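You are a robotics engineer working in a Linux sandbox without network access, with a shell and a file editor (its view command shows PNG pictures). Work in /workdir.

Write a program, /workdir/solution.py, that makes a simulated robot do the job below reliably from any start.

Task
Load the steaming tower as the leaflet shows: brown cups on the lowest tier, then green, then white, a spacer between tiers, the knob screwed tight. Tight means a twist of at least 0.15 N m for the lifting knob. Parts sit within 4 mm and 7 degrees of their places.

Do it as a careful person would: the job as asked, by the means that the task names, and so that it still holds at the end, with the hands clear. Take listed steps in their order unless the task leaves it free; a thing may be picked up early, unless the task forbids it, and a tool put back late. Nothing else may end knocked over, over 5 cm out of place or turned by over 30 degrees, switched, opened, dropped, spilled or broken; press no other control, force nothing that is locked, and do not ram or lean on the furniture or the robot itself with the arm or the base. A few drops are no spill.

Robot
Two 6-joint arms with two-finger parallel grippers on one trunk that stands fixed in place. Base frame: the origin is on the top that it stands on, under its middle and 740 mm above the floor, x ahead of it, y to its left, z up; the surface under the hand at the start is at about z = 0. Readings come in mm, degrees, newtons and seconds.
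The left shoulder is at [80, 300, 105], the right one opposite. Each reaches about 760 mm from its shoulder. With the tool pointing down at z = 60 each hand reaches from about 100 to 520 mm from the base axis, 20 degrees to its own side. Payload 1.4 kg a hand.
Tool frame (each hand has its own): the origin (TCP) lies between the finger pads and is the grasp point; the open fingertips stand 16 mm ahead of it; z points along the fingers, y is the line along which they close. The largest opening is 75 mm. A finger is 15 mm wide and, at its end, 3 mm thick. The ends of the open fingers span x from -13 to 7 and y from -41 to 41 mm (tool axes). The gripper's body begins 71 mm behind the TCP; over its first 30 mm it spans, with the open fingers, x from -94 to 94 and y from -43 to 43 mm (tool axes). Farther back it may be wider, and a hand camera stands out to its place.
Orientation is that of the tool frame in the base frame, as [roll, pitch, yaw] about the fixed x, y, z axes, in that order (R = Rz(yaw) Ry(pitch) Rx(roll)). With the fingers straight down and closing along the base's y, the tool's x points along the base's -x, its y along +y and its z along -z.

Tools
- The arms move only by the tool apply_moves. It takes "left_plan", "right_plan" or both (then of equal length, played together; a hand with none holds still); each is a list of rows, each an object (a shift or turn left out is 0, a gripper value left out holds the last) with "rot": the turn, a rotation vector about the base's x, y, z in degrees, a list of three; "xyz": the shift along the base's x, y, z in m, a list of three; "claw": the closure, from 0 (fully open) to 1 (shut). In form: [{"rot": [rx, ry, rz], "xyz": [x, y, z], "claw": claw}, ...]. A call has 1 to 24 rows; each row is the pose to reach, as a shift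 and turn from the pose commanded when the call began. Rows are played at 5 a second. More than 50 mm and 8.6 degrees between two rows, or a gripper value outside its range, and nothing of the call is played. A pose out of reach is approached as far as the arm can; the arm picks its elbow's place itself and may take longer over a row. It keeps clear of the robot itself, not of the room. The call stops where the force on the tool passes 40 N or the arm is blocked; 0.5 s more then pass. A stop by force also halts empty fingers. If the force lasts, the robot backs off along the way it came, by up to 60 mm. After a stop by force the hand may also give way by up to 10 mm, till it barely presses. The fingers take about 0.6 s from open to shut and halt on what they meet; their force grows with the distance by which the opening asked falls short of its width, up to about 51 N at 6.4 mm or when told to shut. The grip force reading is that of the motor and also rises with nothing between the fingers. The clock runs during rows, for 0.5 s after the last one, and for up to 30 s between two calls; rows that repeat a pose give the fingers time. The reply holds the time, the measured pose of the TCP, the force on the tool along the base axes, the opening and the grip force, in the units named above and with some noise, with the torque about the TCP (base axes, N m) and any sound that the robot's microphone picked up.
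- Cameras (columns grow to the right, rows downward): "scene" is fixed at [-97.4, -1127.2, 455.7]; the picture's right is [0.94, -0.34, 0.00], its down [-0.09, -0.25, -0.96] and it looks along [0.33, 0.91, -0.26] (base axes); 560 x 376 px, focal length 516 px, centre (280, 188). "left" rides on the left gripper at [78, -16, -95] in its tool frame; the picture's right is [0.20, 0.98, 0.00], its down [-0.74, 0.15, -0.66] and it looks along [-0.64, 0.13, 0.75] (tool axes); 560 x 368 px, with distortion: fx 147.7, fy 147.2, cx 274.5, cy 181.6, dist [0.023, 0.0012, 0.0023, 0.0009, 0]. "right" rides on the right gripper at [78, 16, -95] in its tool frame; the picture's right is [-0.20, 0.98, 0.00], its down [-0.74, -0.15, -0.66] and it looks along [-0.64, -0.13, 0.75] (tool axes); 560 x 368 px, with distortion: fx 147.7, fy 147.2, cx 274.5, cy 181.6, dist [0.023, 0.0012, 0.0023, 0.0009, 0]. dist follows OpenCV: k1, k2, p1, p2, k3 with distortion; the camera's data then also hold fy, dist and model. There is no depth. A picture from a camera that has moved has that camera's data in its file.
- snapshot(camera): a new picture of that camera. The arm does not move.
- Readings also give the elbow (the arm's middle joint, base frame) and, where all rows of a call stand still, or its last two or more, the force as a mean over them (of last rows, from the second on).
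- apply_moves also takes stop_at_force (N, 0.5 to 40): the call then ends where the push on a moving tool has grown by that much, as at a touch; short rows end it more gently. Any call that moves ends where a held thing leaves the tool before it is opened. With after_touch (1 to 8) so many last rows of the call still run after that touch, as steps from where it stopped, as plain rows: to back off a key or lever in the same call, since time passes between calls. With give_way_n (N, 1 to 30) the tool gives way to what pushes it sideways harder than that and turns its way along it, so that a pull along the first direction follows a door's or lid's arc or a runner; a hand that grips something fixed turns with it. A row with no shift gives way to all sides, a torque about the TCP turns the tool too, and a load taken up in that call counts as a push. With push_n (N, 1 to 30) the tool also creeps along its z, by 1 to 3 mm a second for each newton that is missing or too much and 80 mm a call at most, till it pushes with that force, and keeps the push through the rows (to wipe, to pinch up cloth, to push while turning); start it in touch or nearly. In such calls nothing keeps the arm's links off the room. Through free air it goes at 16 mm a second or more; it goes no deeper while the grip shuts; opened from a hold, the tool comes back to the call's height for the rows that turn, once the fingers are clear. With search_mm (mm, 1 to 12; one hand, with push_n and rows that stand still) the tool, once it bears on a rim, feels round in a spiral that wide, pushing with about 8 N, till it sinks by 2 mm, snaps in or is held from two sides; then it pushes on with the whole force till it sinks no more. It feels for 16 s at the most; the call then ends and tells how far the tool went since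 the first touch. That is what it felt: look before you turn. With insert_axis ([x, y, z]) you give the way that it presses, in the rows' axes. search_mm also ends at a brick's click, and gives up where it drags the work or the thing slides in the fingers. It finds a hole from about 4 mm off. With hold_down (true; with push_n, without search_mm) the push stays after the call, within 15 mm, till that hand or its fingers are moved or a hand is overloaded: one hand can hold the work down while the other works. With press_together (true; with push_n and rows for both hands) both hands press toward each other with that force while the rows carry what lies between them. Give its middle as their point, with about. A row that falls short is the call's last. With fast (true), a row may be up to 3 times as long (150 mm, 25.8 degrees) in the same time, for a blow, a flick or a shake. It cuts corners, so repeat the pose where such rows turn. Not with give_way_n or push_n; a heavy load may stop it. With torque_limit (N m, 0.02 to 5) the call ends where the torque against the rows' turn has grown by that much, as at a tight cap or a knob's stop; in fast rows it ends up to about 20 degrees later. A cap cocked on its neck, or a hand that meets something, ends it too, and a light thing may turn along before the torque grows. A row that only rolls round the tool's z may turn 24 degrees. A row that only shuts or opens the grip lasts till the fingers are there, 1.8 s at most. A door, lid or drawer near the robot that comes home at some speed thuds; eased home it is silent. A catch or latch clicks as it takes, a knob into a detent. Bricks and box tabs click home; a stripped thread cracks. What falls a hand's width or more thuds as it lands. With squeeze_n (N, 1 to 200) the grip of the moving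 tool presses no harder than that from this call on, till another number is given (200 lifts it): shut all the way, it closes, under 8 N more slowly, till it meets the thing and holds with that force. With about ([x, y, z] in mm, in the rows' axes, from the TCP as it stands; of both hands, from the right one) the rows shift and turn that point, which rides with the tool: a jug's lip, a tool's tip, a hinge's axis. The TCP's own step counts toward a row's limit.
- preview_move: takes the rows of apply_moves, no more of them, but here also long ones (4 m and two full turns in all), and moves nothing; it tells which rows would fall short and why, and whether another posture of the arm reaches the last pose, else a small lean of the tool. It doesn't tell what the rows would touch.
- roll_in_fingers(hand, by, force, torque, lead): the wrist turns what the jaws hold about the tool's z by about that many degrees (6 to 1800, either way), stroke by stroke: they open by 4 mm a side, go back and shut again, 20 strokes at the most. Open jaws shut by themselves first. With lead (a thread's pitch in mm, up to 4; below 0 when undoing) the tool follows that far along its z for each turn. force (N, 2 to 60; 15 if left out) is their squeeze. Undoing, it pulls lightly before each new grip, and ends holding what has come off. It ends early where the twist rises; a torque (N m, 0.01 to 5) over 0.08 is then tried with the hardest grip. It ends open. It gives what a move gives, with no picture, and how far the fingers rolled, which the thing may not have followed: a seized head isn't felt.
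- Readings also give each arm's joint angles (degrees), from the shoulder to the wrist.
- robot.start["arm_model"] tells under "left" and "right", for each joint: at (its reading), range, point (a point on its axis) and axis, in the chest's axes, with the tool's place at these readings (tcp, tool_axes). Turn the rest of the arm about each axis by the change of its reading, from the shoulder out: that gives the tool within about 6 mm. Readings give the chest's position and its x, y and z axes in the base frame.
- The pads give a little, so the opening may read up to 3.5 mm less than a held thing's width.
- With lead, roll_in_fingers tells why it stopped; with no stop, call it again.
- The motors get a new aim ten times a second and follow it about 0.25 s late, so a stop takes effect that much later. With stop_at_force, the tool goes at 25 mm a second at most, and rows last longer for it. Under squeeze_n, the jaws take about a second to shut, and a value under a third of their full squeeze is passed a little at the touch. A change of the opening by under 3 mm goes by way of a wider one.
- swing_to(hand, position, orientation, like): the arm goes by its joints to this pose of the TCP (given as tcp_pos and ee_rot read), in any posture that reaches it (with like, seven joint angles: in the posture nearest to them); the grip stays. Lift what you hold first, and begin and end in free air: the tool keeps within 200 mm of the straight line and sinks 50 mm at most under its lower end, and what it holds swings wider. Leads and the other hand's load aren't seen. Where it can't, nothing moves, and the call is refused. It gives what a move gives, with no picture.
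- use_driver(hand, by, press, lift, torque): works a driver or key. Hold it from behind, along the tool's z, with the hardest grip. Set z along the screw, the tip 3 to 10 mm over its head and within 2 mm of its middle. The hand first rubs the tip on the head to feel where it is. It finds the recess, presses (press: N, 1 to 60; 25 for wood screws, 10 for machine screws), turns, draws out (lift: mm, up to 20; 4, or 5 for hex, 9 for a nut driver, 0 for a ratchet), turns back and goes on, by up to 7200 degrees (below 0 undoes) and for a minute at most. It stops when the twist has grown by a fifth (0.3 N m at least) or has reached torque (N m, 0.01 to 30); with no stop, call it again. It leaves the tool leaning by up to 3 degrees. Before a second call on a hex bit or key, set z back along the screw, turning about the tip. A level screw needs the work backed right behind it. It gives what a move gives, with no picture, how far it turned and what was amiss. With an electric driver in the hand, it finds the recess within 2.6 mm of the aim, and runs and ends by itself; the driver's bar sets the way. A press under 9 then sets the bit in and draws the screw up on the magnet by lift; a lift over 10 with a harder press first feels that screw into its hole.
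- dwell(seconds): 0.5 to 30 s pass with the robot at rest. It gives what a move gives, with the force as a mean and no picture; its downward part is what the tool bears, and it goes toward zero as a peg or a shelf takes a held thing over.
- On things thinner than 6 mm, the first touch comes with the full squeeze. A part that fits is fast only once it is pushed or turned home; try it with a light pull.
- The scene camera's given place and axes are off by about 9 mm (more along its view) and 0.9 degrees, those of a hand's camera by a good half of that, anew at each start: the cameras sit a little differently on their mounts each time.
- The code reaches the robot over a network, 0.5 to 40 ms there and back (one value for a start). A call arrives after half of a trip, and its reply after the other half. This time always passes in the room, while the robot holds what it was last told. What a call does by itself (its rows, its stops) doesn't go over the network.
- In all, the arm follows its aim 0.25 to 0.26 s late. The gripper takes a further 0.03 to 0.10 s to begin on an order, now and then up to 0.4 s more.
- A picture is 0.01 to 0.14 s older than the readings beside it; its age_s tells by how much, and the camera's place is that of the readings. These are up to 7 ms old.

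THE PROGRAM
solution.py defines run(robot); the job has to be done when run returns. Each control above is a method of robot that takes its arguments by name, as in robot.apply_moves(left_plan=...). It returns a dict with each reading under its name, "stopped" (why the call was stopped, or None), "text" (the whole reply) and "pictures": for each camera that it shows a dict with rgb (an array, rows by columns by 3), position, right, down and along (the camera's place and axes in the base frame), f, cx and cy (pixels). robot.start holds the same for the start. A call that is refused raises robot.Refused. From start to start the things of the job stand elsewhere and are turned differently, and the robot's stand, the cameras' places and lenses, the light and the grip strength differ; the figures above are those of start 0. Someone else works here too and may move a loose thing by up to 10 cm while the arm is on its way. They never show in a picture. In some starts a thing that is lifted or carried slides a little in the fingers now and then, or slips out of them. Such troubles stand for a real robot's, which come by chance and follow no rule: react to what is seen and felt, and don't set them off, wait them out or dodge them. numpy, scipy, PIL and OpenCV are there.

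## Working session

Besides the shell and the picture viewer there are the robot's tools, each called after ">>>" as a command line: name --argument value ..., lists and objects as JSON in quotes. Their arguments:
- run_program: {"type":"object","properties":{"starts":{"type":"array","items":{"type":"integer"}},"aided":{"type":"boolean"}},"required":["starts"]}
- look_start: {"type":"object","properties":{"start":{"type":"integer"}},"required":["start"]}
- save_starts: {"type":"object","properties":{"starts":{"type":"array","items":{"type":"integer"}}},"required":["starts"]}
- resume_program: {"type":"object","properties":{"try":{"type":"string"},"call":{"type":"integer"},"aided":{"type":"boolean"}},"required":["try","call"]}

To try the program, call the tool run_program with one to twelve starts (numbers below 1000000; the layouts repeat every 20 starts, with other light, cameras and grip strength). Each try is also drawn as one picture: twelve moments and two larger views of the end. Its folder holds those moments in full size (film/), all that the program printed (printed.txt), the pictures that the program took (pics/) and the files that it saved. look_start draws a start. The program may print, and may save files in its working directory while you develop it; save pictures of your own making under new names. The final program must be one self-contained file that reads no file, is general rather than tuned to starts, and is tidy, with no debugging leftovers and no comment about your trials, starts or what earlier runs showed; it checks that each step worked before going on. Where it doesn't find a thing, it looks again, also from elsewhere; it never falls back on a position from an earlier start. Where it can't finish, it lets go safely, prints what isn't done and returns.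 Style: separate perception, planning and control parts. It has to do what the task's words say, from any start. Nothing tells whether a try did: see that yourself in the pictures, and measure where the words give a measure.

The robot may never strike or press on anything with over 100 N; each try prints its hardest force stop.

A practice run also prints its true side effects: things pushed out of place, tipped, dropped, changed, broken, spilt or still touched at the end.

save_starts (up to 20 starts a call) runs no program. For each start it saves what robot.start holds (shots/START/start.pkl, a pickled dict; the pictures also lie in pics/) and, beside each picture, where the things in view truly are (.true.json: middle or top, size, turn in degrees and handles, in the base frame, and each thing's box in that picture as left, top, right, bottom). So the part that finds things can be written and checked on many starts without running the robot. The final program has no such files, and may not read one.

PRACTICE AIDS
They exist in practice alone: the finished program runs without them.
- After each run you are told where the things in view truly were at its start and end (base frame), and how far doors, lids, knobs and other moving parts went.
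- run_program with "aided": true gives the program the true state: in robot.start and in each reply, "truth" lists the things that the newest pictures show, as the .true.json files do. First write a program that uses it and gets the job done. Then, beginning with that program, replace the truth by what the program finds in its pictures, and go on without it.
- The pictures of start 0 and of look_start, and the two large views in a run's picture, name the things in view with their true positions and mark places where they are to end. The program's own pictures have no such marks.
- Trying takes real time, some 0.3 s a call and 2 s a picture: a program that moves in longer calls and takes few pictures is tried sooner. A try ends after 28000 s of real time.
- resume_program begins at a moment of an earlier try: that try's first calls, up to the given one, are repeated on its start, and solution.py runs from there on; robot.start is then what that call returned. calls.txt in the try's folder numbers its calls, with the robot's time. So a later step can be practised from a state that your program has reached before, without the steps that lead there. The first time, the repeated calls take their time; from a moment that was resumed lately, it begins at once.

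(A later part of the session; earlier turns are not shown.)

```bash
cd /workdir/runs; for s in 45 65 44; do echo == $s; grep -v "glide\|track\|closed" 012_start$s/log.txt | sed "s/\.0\b//g; s/[',]//g; s/  */ /g" | cut -c1-300 | head -40; done
```

```text
== 45
[58 84] tower [329.4 151.8 19.3 0. 0. 2.6] {brown cup: 4 green cup: 4 white cup: 4 spacer: 2 tier: 2 knob: 1 base: 0}
[58 84] PLAN knob left cost 2 [494.3 185.6] tilt 5 seat [ 0. 0. 127.7] spot None
[70 116] hold [-1.8 -0. -1.2] d [ 0.1 -0. -0. ] [-0. -0. -0.] w 29.1
[72 121] hold [-1.9 -0.1 -1.2] d [-0.1 -0.1 0. ] [-0. -0. -0.] w 29.1
[75 124] hold [-2. -0.2 -1.2] d [-0.1 -0.1 0. ] [-0. -0. -0.] w 29.1
[75 124] [(tower [329 152 66] -87)]
[75 124] range [ 110. -110.] 45
[80 129] > peck [ 0.4 -0.3 105.2] yaw 74 w 29.1 lag6 0.1 F [-1.5 1. -0.4] T 0.06 [(tower [328 152 66] -87)] []
[85 134] > peck [ 0.4 -0.3 111.7] yaw 74 w 29.1 lag6 0.1 F [-1.7 0.7 3.3] T 0.02 [(tower [332 150 66] -87)] []
[89 139] > peck [ 0.3 0.6 111.4] yaw 74 w 29.1 lag6 0.1 F [-1.9 0.9 4. ] T 0.02 [(tower [332 150 66] -87)] []
[94 144] > peck [ -2. -0.3 111. ] yaw 74 w 29.1 lag6 0.3 F [-2.4 0.9 4.1] T 0.03 [(tower [332 150 66] -87)] []
[98 148] > peck [ 0.2 -1.6 110.8] yaw 74 w 29.1 lag6 0.3 F [-2.3 0.9 4.4] T 0.01 [(tower [332 150 66] -87)] []
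[104 154] > peck [ 2.9 -1.6 105.9] yaw 74 w 29.1 lag6 0.3 F [-1.4 0.2 2.2] T 0.04 [(tower [332 150 66] -87)] []
[111 162] > peck [ 2.2 2.1 111.1] yaw 74 w 29.1 lag6 0.3 F [-2.3 0.8 3.9] T 0.02 [(tower [332 150 66] -87)] []
[116 167] > peck [ -1. 2.1 110.6] yaw 74 w 29.1 lag6 -0.2 F [-2.1 1.2 4.3] T -0.03 [(tower [332 150 66] -87)] []
[124 176] > peck [ -1.1 2.6 110.7] yaw 75 w 29.1 lag6 -0.3 F [-2.1 0.7 3.5] T -0.04 [(tower [332 150 66] -87)] []
[129 180] > peck [ -1.5 -1.6 110.6] yaw 74 w 29.1 lag6 -0.3 F [-1.2 1.2 4.8] T 0 [(tower [332 150 66] -87)] []
[135 187] > peck [ 2.6 -1.3 105.9] yaw 74 w 29.1 lag6 0.2 F [-1.4 0.7 -0.7] T -0.02 [(tower [332 150 66] -87)] []
[143 196] > peck [ -0.1 -1.4 110.3] yaw 74 w 29.1 lag6 0.2 F [-1.6 1.8 3.7] T 0.04 [(tower [332 150 66] -87)] []
[145 197] > push [ 2.3 -1.9 105.5] yaw 74 w 29.1 lag6 0.1 F [-1.5 0.9 1.8] T 0.04 [(tower [332 150 66] -87)] []
[147 227] > roll [ 13.7 -4.6 100.1] yaw 86 w 45.2 lag6 9.6 F [-2.6 1.7 -2.4] T 0.05 [(tower [339 146 66] -167)] [fingers rolled: 360 strokes: 4]
[149 258] > roll [20.1 -5.8 94.8] yaw 96 w 46.2 lag6 18.1 F [-2.6 1.4 -2. ] T 0.04 [(tower [350 143 66] 62)] [fingers rolled: 360 strokes: 4]
[151 306] > roll [28.4 -8.7 73.4] yaw 139 w 68.3 lag6 57.3 F [-2.3 1.1 -1.9] T 0.01 [(tower [357 141 66] -49)] [fingers rolled: 360 strokes: 5]
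[153 370] > roll [ 36.1 -14.1 46.9] yaw -45 w 74.8 lag6 -113.5 F [ 1.9 -1.6 0.8] T 0 [(tower [368 142 66] -105)] [fingers rolled: 348 strokes: 5]
[155 400] > roll [ 35.4 -13.9 41.4] yaw -52 w 22.6 lag6 -120.2 F [ 1.8 -2. 1.5] T 0.01 [(tower [370 138 66] -105)] [fingers rolled: 3 strokes: 3 stopped: the arm has no room for the strokes]
== 65
[58 84] tower [329.6 151.4 19.3 0. 0. 2.7] {brown cup: 4 green cup: 4 white cup: 4 spacer: 2 tier: 2 knob: 1 base: 0}
[58 84] PLAN knob left cost 2 [494.3 185.4] tilt 0 seat [ 0. 0. 127.7] spot None
[71 117] hold [-1.3 -0.5 -0.7] d [-0.1 -0.5 0. ] [ 0. -0. 0.] w 28.3
[74 125] hold [-1.5 -0.5 -0.7] d [-0.2 -0.1 0. ] [ 0. -0. 0.] w 28.3
[76 127] hold [-1.4 -0.5 -0.7] d [ 0.2 0. -0. ] [ 0. -0. 0.] w 28.3
[76 127] [(tower [329 152 66] -87)]
[76 127] range [ 110. -110.] 45
[81 136] > peck [ 2. -0. 106.5] yaw -174 w 28.3 lag6 0.3 F [-1.2 0.3 0.5] T 0.06 [(tower [329 152 67] -87)] []
[83 137] > push [ 1.7 -0.4 105.9] yaw -174 w 28.3 lag6 0.2 F [-3.8 1.8 3.2] T 0.05 [(tower [329 152 67] -87)] []
[86 146] > stroke [ -0.1 1.8 105.8] yaw 6 w 28.3 lag6 0.9 F [ 2.8 -1.5 4.3] T 0.07 [(tower [328 152 66] -91)] []
[93 159] z 105.76914349232086 [ 0.8 0.6 105.5]
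[96 167] > stroke [ -0.1 0.4 105. ] yaw 10 w 28.4 lag6 1 F [ 2.4 -1.3 3.1] T 0.05 [(tower [329 153 66] -91)] []
[101 178] z 104.98514353556556 [ 0.4 -0.7 104.5]
[104 186] > stroke [ 0.1 0.7 104. ] yaw 11 w 28.5 lag6 1 F [ 2.1 -2. 2.7] T 0.06 [(tower [328 154 66] -92)] []
[109 197] z 103.95941840047874 [ -0.1 -0.8 103.3]
[112 204] > stroke [ -0. 1.5 102.8] yaw 11 w 28.3 lag6 0.9 F [ 1.9 -1.4 2.7] T 0.05 [(tower [328 154 66] -92)] []
[119 218] z 102.84751556154194 [ 0.9 0.1 102.7]
[122 225] > stroke [ 0.3 0.3 102.5] yaw 11 w 28.5 lag6 0.7 F [ 3.1 -2.2 4.1] T 0.04 [(tower [328 155 66] -93)] []
[127 236] z 102.5402063299698 [ 0.4 -0.5 101.9]
[130 244] > stroke [ -0.3 0.7 101.3] yaw 12 w 28.4 lag6 1.1 F [ 1.8 -1.2 2.9] T 0.06 [(tower [328 156 66] -93)] []
[136 255] z 101.25076264895188 [ 0.4 -0.2 100.4]
[139 263] > stroke [ 0.2 0.1 100. ] yaw 13 w 28.4 lag6 1 F [ 2.3 -1.9 3.1] T 0.06 [(tower [328 156 66] -93)] []
[144 274] z 100.02103923778299 [ 0. -0.8 99.9]
[147 281] > stroke [-0.3 0.9 99.3] yaw 13 w 28.9 lag6 0.9 F [ 2. -1.6 3.3] T 0.04 [(tower [328 156 66] -94)] []
[153 293] z 99.25323932608475 [ 0.5 0.2 100.3]
[156 301] > stroke [ -0.2 -0.1 100.1] yaw 13 w 28.6 lag6 1.3 F [ 1.2 -1.4 3.4] T 0.05 [(tower [328 157 66] -94)] []
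[162 313] z 99.25323932608475 [ 0.2 0.1 98.8]
[165 320] > stroke [-0.5 0.6 98.4] yaw 13 w 28.7 lag6 1.3 F [ 1.8 -1.7 3.2] T 0.02 [(tower [328 157 66] -94)] []
[170 331] z 98.36668028352686 [ 0.3 -0.8 99. ]
[173 338] > stroke [ 0.4 0.7 98.1] yaw 13 w 28.5 lag6 1.2 F [ 1.8 -0.8 2.5] T 0.04 [(tower [328 157 66] -95)] []
[179 350] z 98.05285700899807 [ 0.5 -0.1 97.9]
[182 358] > stroke [-0.5 1.4 97.4] yaw 15 w 28.6 lag6 1.6 F [ 2.2 -1.2 2.9] T 0.16 [(tower [327 159 66] -100)] []
[188 370] z 97.38598205620902 [ 0.1 -0.4 97.5]
[191 379] > stroke [-2.5 2. 97.3] yaw 15 w 28.8 lag6 1.9 F [ 1.4 -1.3 3.1] T 0.14 [(tower [324 159 66] 85)] []
[196 390] z 97.33431989181729 [ 0.2 -0.8 97.6]
[199 399] > stroke [-1. 3.3 97.4] yaw 15 w 28.4 lag6 1.6 F [ 2.1 -1.1 2.6] T 0.14 [(tower [323 162 66] -91)] []
[205 411] z 97.33431989181729 [ 0.2 -0.8 97.5]
== 44
[58 83] tower [331.2 -52.1 19.3 0. 0. -2.9] {brown cup: 4 green cup: 4 white cup: 4 spacer: 2 tier: 2 knob: 1 base: 0}
[58 83] PLAN knob right cost 4 [488.8 -86.1] tilt 25 seat [ 0. 0. 127.7] spot None
[70 113] hold [-3.8 0.3 -0.1] d [-0. 0.3 0. ] [ 0. -0. 0.] w 28.5
[72 116] hold [-3.8 0.3 -0. ] d [-0.1 0. 0. ] [ 0. -0. 0.] w 28.5
[74 118] hold [-3.7 0.3 -0.1] d [ 0.1 0. -0. ] [ 0. -0. 0.] w 28.5
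[74 118] [(tower [331 -53 66] -93)]
[74 118] range [ 75. -80.] 32
[82 129] > peck [ 0.1 -0.3 106.3] yaw 96 w 28.5 lag6 0.1 F [-1.1 -0.9 1.4] T 0 [(tower [331 -52 66] -93)] []
[84 130] > push [ -0.1 -0.2 106. ] yaw 96 w 28.5 lag6 0.1 F [-2.1 -1.8 3.6] T -0.01 [(tower [331 -52 66] -93)] []
[86 136] > stroke [ 0.7 0.8 106.2] yaw -39 w 28.5 lag6 1.4 F [-1.2 -2.2 0.1] T 0.06 [(tower [332 -51 67] -96)] []
[93 149] z 105.97085377531229 [ -1.3 0.7 106.2]
[95 154] > stroke [ 1.3 -1.5 105.7] yaw -36 w 28.5 lag6 1.5 F [-1.3 -2.4 0.1] T 0.09 [(tower [333 -52 66] -97)] []
[99 162] z 105.650344147749 [ -1.3 1.4 106.7]
[101 168] > stroke [ 0.6 0.1 106.4] yaw -35 w 29 lag6 1.3 F [-1.4 -2.5 0. ] T 0.08 [(tower [333 -52 66] -97)] []
[105 176] z 105.650344147749 [ -0.6 -0.1 105.6]
[107 182] > stroke [ 0.9 0.7 105.5] yaw -35 w 28.8 lag6 1.3 F [-1. -2.4 -0.1] T 0.09 [(tower [335 -51 66] -99)] []
[111 190] z 105.45275232800498 [ -1.2 0.7 105.8]
[113 196] > stroke [ 0.8 -0.5 105.6] yaw -33 w 29 lag6 1.6 F [-1.8 -2.4 -0.1] T 0.06 [(tower [335 -50 66] -99)] []
[118 205] z 105.45275232800498 [ -1.4 0.9 106.5]
[120 211] > stroke [ 0.1 0.8 105.8] yaw -33 w 28.8 lag6 1.4 F [-1.7 -2.2 0.6] T 0.11 [(tower [336 -50 66] -100)] []
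[124 219] z 105.45275232800498 [ -1.1 0.9 106. ]
[126 225] > stroke [ 0.5 -0.1 105.5] yaw -32 w 28.8 lag6 1.3 F [-1.5 -2.8 0.2] T 0.07 [(tower [337 -50 66] -100)] []
[132 235] z 105.45275232800498 [ -0.8 -0.7 105.5]
[134 241] > stroke [ -0.2 0.6 104.8] yaw -32 w 29.2 lag6 1.4 F [-2.1 -2.1 0.2] T 0.09 [(tower [337 -50 66] -101)] []
[138 249] z 104.7787016115984 [ -0.2 -0.5 104. ]
[140 255] > stroke [ 1. 0.5 104.1] yaw -31 w 29.2 lag6 1.6 F [-1.3 -2.4 0.2] T 0.04 [(tower [339 -49 67] -103)] []
[144 263] z 104.13580827070038 [ -0.9 0.2 104.1]
[146 269] > stroke [ 1. -0.2 104. ] yaw -29 w 28.9 lag6 1.3 F [-1.2 -2.6 -0. ] T 0.06 [(tower [340 -49 66] -104)] []
[152 280] z 103.99356634678003 [ -0.4 0.4 103.1]
[154 285] > stroke [ 1.6 0.4 103.5] yaw -28 w 29.2 lag6 1.2 F [-1.4 -2.7 -0.3] T 0.1 [(tower [343 -49 67] -106)] []
[158 294] z 103.5361112373281 [ -0.7 -0.1 103.6]
[160 299] > stroke [ 0.5 -0.6 103.3] yaw -25 w 28.4 lag6 1.6 F [-1.7 -2.6 0.1] T 0.09 [(tower [344 -49 66] -108)] []
[164 307] z 103.32733795766305 [ -1.2 0.2 103. ]
[166 313] > stroke [ 1.2 -0.2 103.2] yaw -24 w 29.2 lag6 1.3 F [-0.9 -2.4 0.1] T 0.04 [(tower [345 -49 67] -110)] []
[170 321] z 103.16192314562198 [ -1.3 0.1 103. ]
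[172 327] > stroke [ 0.4 -0.3 102.5] yaw -22 w 28.9 lag6 1.4 F [-1.6 -2.4 0.2] T 0.06 [(tower [347 -48 66] -111)] []
[176 335] z 102.5351610992902 [ -1.3 0.9 102.7]
```

```bash
cd /workdir; wc -l src/*; cat src/10_head.py src/15_model.py
```

```text
  151 src/10_head.py
   67 src/15_model.py
  327 src/20_view.py
  365 src/30_calib.py
  352 src/40_plan.py
  164 src/50_control.py
  227 src/60_job.py
 1653 total
"""Loads the steaming tower: cups, spacers and tiers in the leaflet's order, then the knob.

Lengths are in mm, angles in radians, poses are 4 x 4 matrices in the base frame.
The file has five parts: models, perception, planning, control and the job itself.
"""
import copy
import functools
import itertools
from dataclasses import dataclass, field

import cv2
import numpy as np
from scipy import ndimage
from scipy.optimize import least_squares
from scipy.spatial import ConvexHull
from scipy.spatial.transform import Rotation

# ======================================================================================
# Models: geometry, the parts, the arms
# ======================================================================================

DEG = np.pi / 180
QUARTER = np.pi / 2
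X, Y, Z = range(3)


def turn(axis, angle):
    """The pose (or array of poses) turned about a coordinate axis."""
    angle = np.asarray(angle, float)
    pose = np.zeros(angle.shape + (4, 4))
    i, j = (axis + 1) % 3, (axis + 2) % 3
    pose[..., axis, axis] = pose[..., 3, 3] = 1
    pose[..., i, i] = pose[..., j, j] = np.cos(angle)
    pose[..., j, i] = np.sin(angle)
    pose[..., i, j] = -pose[..., j, i]
    return pose


def shift(x=0.0, y=0.0, z=0.0):
    pose = np.eye(4)
    pose[:3, 3] = x, y, z
    return pose


def inverse(pose):
    return np.linalg.inv(pose)


def carry(pose, points):
    return points @ pose[:3, :3].T + pose[:3, 3]


def twist(step):
    """The pose made of a shift and a rotation vector."""
    pose = shift(*step[:3])
    pose[:3, :3] = Rotation.from_rotvec(step[3:]).as_matrix()
    return pose


def gap(a, b):
    """The shift and rotation vector that lead from pose a to pose b, in a's axes."""
    between = inverse(a) @ b
    spin = Rotation.from_matrix(between[..., :3, :3]).as_rotvec()
    return np.concatenate([between[..., :3, 3], spin], axis=-1)


def norm(vectors):
    return np.linalg.norm(vectors, axis=-1)


def wrap(angle, period=2 * np.pi):
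    return (angle + period / 2) % period - period / 2


def yaw_of(pose):
    return np.arctan2(pose[1, 0], pose[0, 0])


def lean_of(pose):
    return np.arccos(np.clip(pose[2, 2], -1, 1))


def upright(xy, z=0.0, yaw=0.0):
    return shift(xy[0], xy[1], z) @ turn(Z, yaw)


def compass(count, start=0.0):
    """Level unit vectors, evenly spread."""
    angles = start + np.arange(count) * 2 * np.pi / count
    return np.c_[np.cos(angles), np.sin(angles), np.zeros(count)]


# A part's frame lies on its axis, in the face that the camera measures: the rim of a cup
# or spacer, the top of the knob, the upper side of a disc. FACE is its height over the foot.
CUPS = ("brown cup", "green cup", "white cup")
FACE = {**dict.fromkeys(CUPS, 26.0), "spacer": 26.0, "knob": 28.0, "tier": 3.3, "base": 19.3}
RADIUS = {**dict.fromkeys(CUPS, 26.0), "spacer": 10.0, "knob": 15.0, "tier": 82.0, "base": 82.0}
WEIGHT = {**dict.fromkeys(CUPS, 0.5), "spacer": 0.2, "knob": 0.2, "tier": 2.7}     # N
DISCS = ("tier", "base")
HOLES = 50 * compass(4)
HOLE_RADIUS, HUB_RADIUS = 22.0, 12.0
HUB_TOP, COLLAR_TOP, POST_TOP, STUD_TOP, SEATED_RIM = 13.7, 13.7, 94.5, 112.7, 14.0    # over a disc's face
VENTS = np.vstack([radius * compass(4, QUARTER / 2 + aside)
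                   for radius, aside in ((30, 0), (46, 0), (60, 0), (72, 0.11), (72, -0.11))])

SIDE = {"left": -1, "right": 1}
UPPER_ARM, FOREARM, WRIST, TOOL = (0, 0, 264), (-60, 0, 245), (0, 0, 74.03), (44, 0, 166.27)
SHOULDER_OFFSET = 20.0
JOINT_LOW = np.array([-140, -88, 2, -88, -88, -118]) * DEG
JOINT_HIGH = np.array([140, 118, 175, 88, 88, 118]) * DEG
MOUNT = {"left": twist([78, -16, -95, -0.5995, -0.4896, 1.3038]),
         "right": twist([78, 16, -95, -0.5135, -0.6330, 1.6895])}


def shoulder(hand):
    return np.array([60.0, -300.0 * SIDE[hand], 105.0])


def chain(joints):
    """Tool pose(s) relative to the arm's first joint."""
    q = np.moveaxis(np.asarray(joints), -1, 0)
    return (turn(Z, q[0]) @ shift(SHOULDER_OFFSET) @ turn(Y, q[1]) @ shift(*UPPER_ARM)
            @ turn(Y, q[2]) @ shift(*FOREARM) @ turn(Y, q[3]) @ shift(*WRIST)
            @ turn(X, q[4]) @ turn(Z, q[5]) @ shift(*TOOL))


def forward(hand, joints):
    """Tool pose(s) as the motors reckon them."""
    return shift(*shoulder(hand)) @ chain(joints)


def backward(hand, pose):
    """Joint angles for tool pose(s) as the motors reckon them; NaN beyond the arm's length."""
    wrist = (pose @ shift(*-np.array(TOOL)))[..., :3, 3] - shoulder(hand)
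    swing = np.arctan2(wrist[..., 1], wrist[..., 0])
    rest = turn(Z, -swing) @ pose
    pitch = np.arctan2(rest[..., 0, 2], rest[..., 2, 2]) % (2 * np.pi)
    out = norm(wrist[..., :2]) - SHOULDER_OFFSET - WRIST[2] * np.sin(pitch)
    up = wrist[..., 2] - WRIST[2] * np.cos(pitch)
    upper, fore = norm(UPPER_ARM), norm(FOREARM)
    cosine = (out ** 2 + up ** 2 - upper ** 2 - fore ** 2) / (2 * upper * fore)
    bend = np.arccos(np.where(abs(cosine) < 0.995, cosine, np.nan))
    lift = np.arctan2(out, up) - np.arctan2(fore * np.sin(bend), upper + fore * cosine)
    elbow = bend + np.arctan2(-FOREARM[0], FOREARM[2])
    return np.stack([swing, lift, elbow, pitch - lift - elbow, -np.arcsin(rest[..., 1, 2]),
                     np.arctan2(rest[..., 1, 0], rest[..., 1, 1])], axis=-1)


def within_limits(joints, margin=0.0):
    return ((joints > JOINT_LOW + margin) & (joints < JOINT_HIGH - margin)).all(axis=-1)


def gravity_torques(joints):
    """Rough load of the arm's own weight on each joint, in N m."""
    pitch = np.cumsum(np.moveaxis(joints, -1, 0)[1:4], axis=0)
    hand = 1.3 * np.sin(pitch[2])
    fore = hand + 4.4 * np.sin(pitch[1] - 0.24)
    upper = fore + 7.8 * np.sin(pitch[0])
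    return np.stack([0 * hand, upper, fore, hand, 0 * hand, 0 * hand], axis=-1)


class ArmModel:
    """Where an arm's tool and camera truly are, given its joint readings.

    The errors are each joint's offset, its play and its give under load, then a twist of the
    arm's stand and a twist of the camera on its mount."""

    SPREAD = np.r_[np.r_[0.5, 0.7, 0.7, 2.5, 2.0, 2.5, [0.1] * 6, [0.15] * 6] * DEG,
                   10, 4, 3, np.r_[0.3, 1.2, 0.2] * DEG, 4, 4, 5, [0.5 * DEG] * 3]

    def __init__(self, hand, rest):
        self.hand = hand
        self.errors = np.zeros(len(self.SPREAD))
        self.expected = self.errors.copy()
        # The readings are truest at the rest posture: errors that move the TCP there are unlikely.
        drift = np.array([(self.tool(rest, nudge=1e-5 * unit) - self.tool(rest))[:3, 3] / 1e-5
                          for unit in np.eye(len(self.SPREAD))])
        self.certainty = np.diag(self.SPREAD ** -2.0) + drift @ drift.T

    def play(self, lag, nudge=0.0):
        return (self.errors + nudge)[6:12] * np.tanh(lag / (0.2 * DEG))

    def tool(self, joints, lag=0.0, nudge=0.0):
        offset, _, give, stand, _ = np.split(self.errors + nudge, 5)
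        true = joints + offset + self.play(lag, nudge) + give * gravity_torques(joints)
        return shift(*shoulder(self.hand)) @ twist(stand) @ chain(true)

    def mount(self, nudge=0.0):
        return MOUNT[self.hand] @ twist((self.errors + nudge)[-6:])

    def camera(self, joints, lag=0.0, nudge=0.0):
        return self.tool(joints, lag, nudge) @ self.mount(nudge)

    def joints(self, pose):
        """The joint readings at which the tool truly has the given pose(s)."""
        offset, _, give, stand, _ = np.split(self.errors, 5)
        foot = shift(*shoulder(self.hand))
        joints = backward(self.hand, foot @ inverse(foot @ twist(stand)) @ pose) - offset
        return joints - give * gravity_torques(joints - give * gravity_torques(joints))


def box(xs, ys, zs):
    return np.array(list(itertools.product(xs, ys, zs)), float)


def hand_pieces(hand, opening):
    """Corners of the convex pieces of a hand in its tool frame; the camera's own come last."""
    half, side = opening / 2, SIDE[hand]
    neck = box((-30, 7.5), (0, 8), [-15])
    finger = [np.r_[box((-5, 5), (0, 3), [16]), neck], np.r_[neck, box((-75, 7.5), (0, 24), [-55])],
              box((-94, 7.5), (0, 24), (-57, -70))]
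    pieces = [(piece + [0, half, 0]) * [1, way, 1] for way in (-1, 1) for piece in finger]
    pieces += [box((-94, 7.5), (-38, 38), (-61, -71)), box((-86, -2), (-46, 46), (-71, -90))]
    pieces += [np.vstack([31 * compass(12) + [-TOOL[0], 0, z] for z in (-98, -195)])]
    pieces += [carry(MOUNT[hand], box((-13, 13), (-13, 13), (-25, 0)))]
    pieces += [np.r_[box([-15], (-6, 6), (-112, -124)), box([85], 16 * side + np.r_[-6, 6], (-98, -110))]]
    return pieces
```

```bash
cd /workdir; cat src/50_control.py src/60_job.py
```

```text
# ======================================================================================
# Control
# ======================================================================================

MISS_WEIGHTS = np.array([1, 1, 0.4, 0.5 / DEG, 0.5 / DEG, 0.6 / DEG])


class Hitch(Exception):
    """A step did not work out; it can be tried again after a new look."""


class Arm:
    """Moves one arm along joint paths, leading each joint by what friction and load hold it back."""

    STIFFNESS = np.repeat([80.0, 10.0], 3)      # N m per radian of lead
    FRICTION = np.repeat([0.54, 0.09], 3)       # N m, without load
    JERK = np.array([0.06, 0.09, 0.12, 0.1, 0.1, 0.1]) * DEG
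    FULL_OPENING, ROWS, ROW_SHIFT, ROW_TURN = 75.0, 24, 48.0, 8.4 * DEG

    def __init__(self, robot, hand):
        self.robot, self.hand = robot, hand
        self.read(robot.start)
        self.aim = self.joints.copy()
        self.aim_known = False
        self.bias, self.drag = np.zeros(6), np.zeros(6)
        self.model = ArmModel(hand, self.joints)
        self.load = None        # the held part, with its pose in the tool frame

    def read(self, reply):
        pose = shift(*reply[f"{self.hand}_tcp_pos"])
        pose[:3, :3] = Rotation.from_euler("xyz", reply[f"{self.hand}_ee_rot"], degrees=True).as_matrix()
        self.joints = backward(self.hand, pose)
        self.opening = reply[f"{self.hand}_width"]
        self.reply = reply

    @property
    def tool(self):
        return self.model.tool(self.joints, self.joints - self.aim)

    def swing(self, aim):
        """Goes to joint angles through free air, which also makes the commanded pose known."""
        pose = forward(self.hand, aim)
        angles = Rotation.from_matrix(pose[:3, :3]).as_euler("xyz", degrees=True)
        self.read(self.robot.swing_to(hand=self.hand, position=pose[:3, 3].tolist(), orientation=angles.tolist()))
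        self.aim, self.aim_known = aim.copy(), not self.reply["stopped"]

    def play(self, aims, opening=None, **options):
        start, poses = forward(self.hand, self.aim), forward(self.hand, np.array(aims))
        spins = Rotation.from_matrix(poses[:, :3, :3] @ start[:3, :3].T).as_rotvec(degrees=True)
        rows = [{"xyz": ((pose - start)[:3, 3] / 1000).tolist(), "rot": spin.tolist()}
                for pose, spin in zip(poses, spins)]
        if opening is not None:
            for row, width in zip(rows, np.broadcast_to(opening, len(rows))):
                row["claw"] = float(np.clip(1 - width / self.FULL_OPENING, 0, 1))
        self.read(self.robot.apply_moves(**{f"{self.hand}_plan": rows}, **options))
        self.aim = np.array(aims[-1])
        if self.reply["stopped"] or "out of reach" in self.reply["text"]:
            self.aim, self.aim_known = self.joints.copy(), False
            raise Hitch(self.reply["stopped"] or "a pose was out of reach")

    def band(self, joints):
        """Middle and half width of the leads at which the joints stay at rest."""
        heights = chain(joints[..., None, :] + 1e-3 * np.eye(7, 6, -1))[..., 2, 3]
        burden = (WEIGHT[self.load.kind] if self.load else 0) * (heights[..., :1] - heights[..., 1:])
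        friction = self.FRICTION + 0.14 * abs(gravity_torques(joints) + burden)
        return self.bias - burden / self.STIFFNESS, self.drag + friction / self.STIFFNESS

    def leads(self, joints):
        """How far the command must be ahead of each step of a path; idle joints are eased off."""
        middle, half = self.band(self.joints)
        ways = [np.clip((self.aim - self.joints - middle) / half, -0.35, 0.35)]
        for step in np.diff(joints, axis=0, prepend=[self.joints]):
            ways.append(np.clip(ways[-1] + step / (0.04 * DEG), -1, 1))
        middle, half = self.band(joints)
        return middle + np.array(ways[1:]) * half, ways[-1]

    def follow(self, path, pace=1.0, free=True, **options):
        """Moves along a joint path, easing in and out, and comes to rest.

        What a move through free air leaves undone corrects the later leads."""
        path = np.vstack([self.joints, path])
        if np.isnan(path).any():
            raise Hitch("a pose is out of reach")
        along = np.r_[0, np.cumsum(self.strides(forward(self.hand, path)) + 1e-9)]
        for count in range(int(1.3 * along[-1] / pace) + 1, self.ROWS - 1):
            speed = np.minimum(np.minimum(np.arange(count) + 1, np.arange(count)[::-1] + 0.4), 3)
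            stops = along[-1] * np.cumsum(speed) / speed.sum()
            joints = np.array([np.interp(stops, along, angles) for angles in path.T]).T
            leads, ways = self.leads(joints)
            aims = np.clip(joints + leads, JOINT_LOW, JOINT_HIGH)
            if self.strides(forward(self.hand, np.vstack([self.aim, aims]))).max() < 1:
                self.play([*aims, aims[-1], aims[-1]], **options)
                undone = np.clip(joints[-1] - self.joints, -DEG, DEG) * (free & (abs(ways) == 1))
                self.bias = np.clip(self.bias + 0.2 * undone, -0.6 * DEG, 0.6 * DEG)
                self.drag = np.clip(self.drag + 0.1 * undone * ways, -0.25 * DEG, 0.6 * DEG)
                return
        middle = np.array([np.interp(along[-1] / 2, along, angles) for angles in path.T])
        self.follow([*path[1:][along[1:] < along[-1] / 2], middle], pace, free, **options)
        self.follow(path[along > along[-1] / 2], pace, free, **options)

    def strides(self, poses):
        """The steps between poses, in rows of the greatest length."""
        steps = gap(poses[:-1], poses[1:])
        return np.maximum(norm(steps[:, :3]) / self.ROW_SHIFT, norm(steps[:, 3:]) / self.ROW_TURN)

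    def miss(self, pose, tool=None):
        """The shift of the held part's foot (or the TCP) and the turn by which the tool is off a pose."""
        tool = self.tool if tool is None else tool
        point = self.load.pose @ [0, 0, -FACE[self.load.kind], 1] if self.load else np.eye(4)[3]
        spin = Rotation.from_matrix((tool @ inverse(pose))[..., :3, :3]).as_rotvec()
        return np.concatenate([((tool - pose) @ point)[..., :3], spin], axis=-1)

    def posture(self, pose, lean):
        """Joint angles for a tool pose. Joints move in jerks, so as few as possible are stirred."""
        joints = reach(self.model, pose[None], lean)[0]
        if np.isnan(joints).any():
            raise Hitch("a pose is out of reach")
        misses = self.miss(pose, self.model.tool(joints + 1e-4 * np.eye(7, 6, -1))) * MISS_WEIGHTS
        effect, rest = (misses[1:] - misses[0]).T / 1e-4, np.r_[misses[0, :3], 0, 0, 0]
        here, options = self.joints + self.model.play(self.joints - self.aim), []
        for stirred in map(np.array, itertools.product((False, True), repeat=6)):
            step = np.where(stirred, 0, here - joints)
            step[stirred] = np.linalg.lstsq(effect[:, stirred], -rest - effect @ step, rcond=None)[0]
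            cost = ((rest + effect @ step) ** 2).sum() + ((effect * self.JERK * stirred) ** 2).sum()
            goal = joints + step - self.model.play(np.sign(here - joints - step))
            options.append((cost, np.where(stirred, goal, self.joints)))
        return min(options, key=lambda option: option[0])[1]

    def glide(self, pose, pace=0.25, lean=3 * DEG, free=True):
        """Moves straight to a tool pose; gives the miss."""
        step = gap(self.tool, pose)
        shares = np.linspace(0, 1, int(norm(step[:3]) / 12) + 2)[1:]
        path = reach(self.model, np.array([self.tool @ twist(share * step) for share in shares]), 40 * DEG)
        self.follow([*path[:-1], self.posture(pose, lean)], pace, free)
        return self.miss(pose)

    def settle(self, pose, within, tries=4, lean=3 * DEG):
        """Glides to a pose and corrects until the miss is small."""
        for _ in range(tries):
            if norm((self.miss(pose) * MISS_WEIGHTS)[[0, 1, 2, 5]]) > within:
                self.glide(pose, lean=lean)
        return self.miss(pose)

    def nod(self, by, free=True):
        """Raises or lowers the tool by the shoulder alone, which keeps all other joints exactly in place."""
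        self.follow([nodded(self.joints, by)], 0.2, free)

    def rise(self, by):
        self.glide(raised(self.tool, by), pace=0.3, lean=most_lean(self.load))

    def open(self, opening):
        """Opens the jaws gently, or sets their width."""
        self.load = None
        if abs(opening - self.opening) > 3:
            self.play([self.aim] * 2, opening)

    def close(self, squeeze):
        self.play([self.aim] * 3, 0.0, squeeze_n=squeeze)

    def shoot(self):
        picture = self.robot.snapshot(camera=self.hand)["pictures"][self.hand]
        return Shot(self.hand, picture["rgb"], self.joints, self.joints - self.aim, self.opening)


# ======================================================================================
# The job
# ======================================================================================

LEAFLET = ([CUPS[0]] * 4 + ["spacer", "tier"] + [CUPS[1]] * 4 + ["spacer", "tier"] + [CUPS[2]] * 4 + ["knob"])

# Looks over the table: bearing (toward the other arm), distance and roll of the hand.
SURVEY = ((-60, 260, -75), (-25, 260, -75), (10, 260, -75), (45, 260, -75), (60, 370, 0), (30, 370, 0),
          (0, 370, 0), (-30, 370, 0), (-10, 280, 75), (25, 280, 75), (60, 280, 75), (40, 215, 0), (-5, 215, 0))
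PARK = (-50, 215, 0)
SURVEY_HEIGHT = 185.0


def lookout(hand, bearing, distance, roll):
    return pose_of(hand, [bearing * DEG * SIDE[hand], distance, SURVEY_HEIGHT, roll * DEG * SIDE[hand], 0, 0])


class Job:
    def __init__(self, robot):
        self.arms = {hand: Arm(robot, hand) for hand in SIDE}
        self.models = {hand: arm.model for hand, arm in self.arms.items()}
        self.lenses = {hand: Lens(robot.start["pictures"][hand]) for hand in SIDE}
        self.tables = {}
        self.world = World()
        self.active = None

    # ---- Looking

    def view(self, shot):
        model = self.models[shot.hand]
        view = View(shot.rgb, self.lenses[shot.hand], self.tables[shot.hand], model.camera(shot.joints, shot.lag))
        view.hide(model.tool(shot.joints, shot.lag), hand_pieces(shot.hand, shot.opening)[:-2])
        return view

    def look(self, arm):
        return self.view(arm.shoot())

    def survey(self):
        """Looks over the table with both hands, calibrates the arms and maps the parts and the room."""
        shots = []
        for hand, arm in self.arms.items():
            arm.swing(reach(arm.model, raised(arm.tool, SURVEY_HEIGHT - arm.tool[2, 3])[None], 40 * DEG)[0])
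        for hand, arm in self.arms.items():
            for stance in (*SURVEY, PARK):
                arm.follow(reach(arm.model, lookout(hand, *stance)[None], 40 * DEG))
                shots.append(arm.shoot())
            self.tables[hand] = np.median([table_colour(shot.rgb) for shot in shots if shot.hand == hand], axis=0)
        for first_pass in (True, False):
            for shot in shots:
                shot.sightings = find_landmarks(self.view(shot))
            calibrate(self.models, shots)
            for hand in self.arms if first_pass else ():
                fit_mount(self.models[hand], self.lenses[hand], [shot for shot in shots if shot.hand == hand])
        views = [self.view(shot) for shot in shots]
        for view in views:
            self.world.update(view)
        self.world.tower = Tower(self.world.loose("base")[0].pose)
        for view in views:
            self.world.room.carve(view, self.world.parts())
        self.world.room.finish()

    def check_load(self, arm):
        """Measures how the held part lies in the fingers. Gives the view, with that part masked."""
        view, load = self.look(arm), arm.load
        if arm.opening < GRIPS[load.kind].width - 9:
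            arm.load = None
            raise Hitch(f"the {load.kind} has left the fingers")
        pose = fit_held(view, load.kind, arm.tool @ load.pose)
        if pose is not None:
            load.pose = inverse(arm.tool) @ pose
        view.hide(arm.tool @ load.pose, load.corners(), windows=load.windows())
        return view

    def find_tower(self, arm, view):
        """Finds the tower in a view, or else from other places nearby."""
        tower, tried = self.world.tower, [arm.tool]
        while not tower.track(view):
            if len(tried) > 4:
                raise Hitch("the tower is not in view")
            tried.append(plan_viewpoint(Space(self.world), arm.model, view, tower, tried, arm.opening, arm.load))
            self.travel(arm, tried[-1])
            view = self.check_load(arm) if arm.load else self.look(arm)

    # ---- Moving

    def travel(self, arm, goal, wary=True):
        """Takes the hand through free air, after parking the other arm."""
        if self.active not in (None, arm):
            self.travel(self.active, lookout(self.active.hand, *PARK))
        self.active = arm
        if not arm.aim_known:
            arm.swing(arm.joints)
        route = plan_route(Space(self.world), arm.model, arm.tool, goal, arm.opening, arm.load, wary)
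        if route is None:
            raise Hitch("no clear way was found")
        arm.follow(route, 0.8 if arm.load else 1.0)

    def overlook(self, arm, pose):
        """The lowest pose over a given one that is safe even if the tower has been moved."""
        poses = np.array([raised(pose, by) for by in range(0, 150, 10)])
        joints = reach(arm.model, poses, most_lean(arm.load))
        valid = np.isfinite(joints).all(1)
        if not valid.any():
            raise Hitch("a pose is out of reach")
        return poses[valid][Space(self.world).crowding(arm.model, joints[valid], arm.load).argmin()]

    # ---- Picking up

    def confirm(self, arm, part):
        """Looks at a part again; it and the tower must be where the plan had them."""
        before = np.array([part.pose[:3, 3], self.world.tower.pose[:3, 3]])
        if part not in self.world.update(self.look(arm)):
            part.votes //= 3
            raise Hitch(f"the {part.kind} is not where it was")
        if norm(before - [part.pose[:3, 3], self.world.tower.pose[:3, 3]]).max() > 8:
            raise Hitch(f"the {part.kind} or the tower has moved")

    def pick(self, arm, part, hold):
        grip, yaw = GRIPS[part.kind], yaw_of(part.pose)

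        def grasp():
            return part.pose @ turn(Z, yaw + wrap(yaw_of(part.pose) - yaw, QUARTER) - yaw_of(part.pose)) @ inverse(hold)

        arm.open(grip.opening)
        self.travel(arm, self.overlook(arm, raised(grasp(), HOVER)))
        self.confirm(arm, part)
        if arm.tool[2, 3] > grasp()[2, 3] + HOVER + 15:
            self.travel(arm, raised(grasp(), HOVER), wary=False)
            self.confirm(arm, part)
        arm.settle(raised(grasp(), 16), 2.0)
        arm.settle(grasp(), 0.8)
        pose = fit_standing(self.look(arm), part.kind, grasp() @ hold)
        if pose is None or norm((pose - arm.tool @ hold)[:3, 3]) > 3.5:
            raise Hitch(f"the {part.kind} is not between the fingers")
        arm.close(grip.squeeze)
        if abs(arm.opening - grip.width + 1) > 4.5:
            raise Hitch(f"the fingers missed the {part.kind}")
        self.world.forget(part)
        arm.load = Part(part.kind, inverse(arm.tool) @ pose)
        arm.load.pose[1, 3] = 0
        arm.rise(HOVER + 5)
        self.check_load(arm)

    # ---- Putting down

    def bring(self, arm, seats):
        """Carries the held part to just over a seat. Gives that seat, turned as the part will be."""
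        tower, load = self.world.tower, arm.load
        for _ in range(4):
            planned = tower.pose
            choice = plan_setting(Space(self.world), arm.model, load, [planned @ seat for seat in seats],
                                  tower_rise(load.kind, seats[0], load.pose))
            if choice is None:
                raise Hitch("the seat is out of reach with this grasp")
            seat = seats[choice[0]] @ turn(Z, choice[1])

            def entry():
                return raised(tower.pose @ seat, entry_height(load.kind, seat)) @ inverse(load.pose)

            self.travel(arm, self.overlook(arm, raised(entry(), 8)))
            self.find_tower(arm, self.check_load(arm))
            if norm(((tower.pose - planned) @ seat)[:3, 3]) < 8:
                if norm((arm.tool - entry())[:2, 3]) > 12:
                    self.travel(arm, raised(entry(), 10), wary=False)
                arm.settle(entry(), 1.0, lean=10 * DEG)
                return seat
        raise Hitch("the tower keeps moving")

    def place(self, arm, seats):
        tower, load = self.world.tower, arm.load
        seat = self.bring(arm, seats)
        entry, lowest = entry_height(load.kind, seat), release_height(load.kind, seat, load.pose)

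        def over(height):
            return raised(tower.pose @ seat, height) @ inverse(load.pose)

        tower.track(self.check_load(arm), widely=False)
        if load.kind in CUPS:
            arm.settle(over(8), 0.8)
            arm.settle(over(0.5), 0.8, tries=2)
        elif load.kind == "knob":
            arm.settle(over(entry - 2), 0.4, tries=6)
            return self.screw(arm, over, entry)
        else:
            arm.settle(over(entry - 2), 0.4, tries=6)
            for height in (entry - 10, entry - 18, entry - 26, entry - 34):
                arm.glide(over(height))
                self.look(arm)
            arm.glide(over(lowest + 0.5))
        self.look(arm)
        arm.open(GRIPS[load.kind].width + 12)
        arm.glide(over(entry if load.kind in CUPS else entry - 10), pace=0.4, lean=15 * DEG)
        tower.stack.append(Part(load.kind, seat))
        self.world.update(self.look(arm))

    def screw(self, arm, over, entry):
        self.world.tower.stack.append(Part("knob", np.eye(4)))

    def add(self, kind):
        """Puts one more part of a kind on the tower."""
        for _ in range(3):
            move = Planner(self.world, self.models, kind).choose()
            if not np.isfinite(move.cost):
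                return False
            arm = self.arms[move.hand]
            try:
                self.pick(arm, move.part, move.hold)
                self.place(arm, sorted(self.world.tower.seats(kind), key=lambda seat: abs(seat - move.seat).sum()))
                return True
            except Hitch as hitch:
                print(f"{kind}: {hitch}")
                if arm.load:
                    return False
                arm.open(GRIPS[kind].opening)
                arm.rise(max(80 - arm.tool[2, 3], 0))
                self.world.update(self.look(arm))
        return False


def run(robot):
    job = Job(robot)
    job.survey()
    for kind in LEAFLET:
        if not job.add(kind):
            print("Not done:", kind)
            return
```

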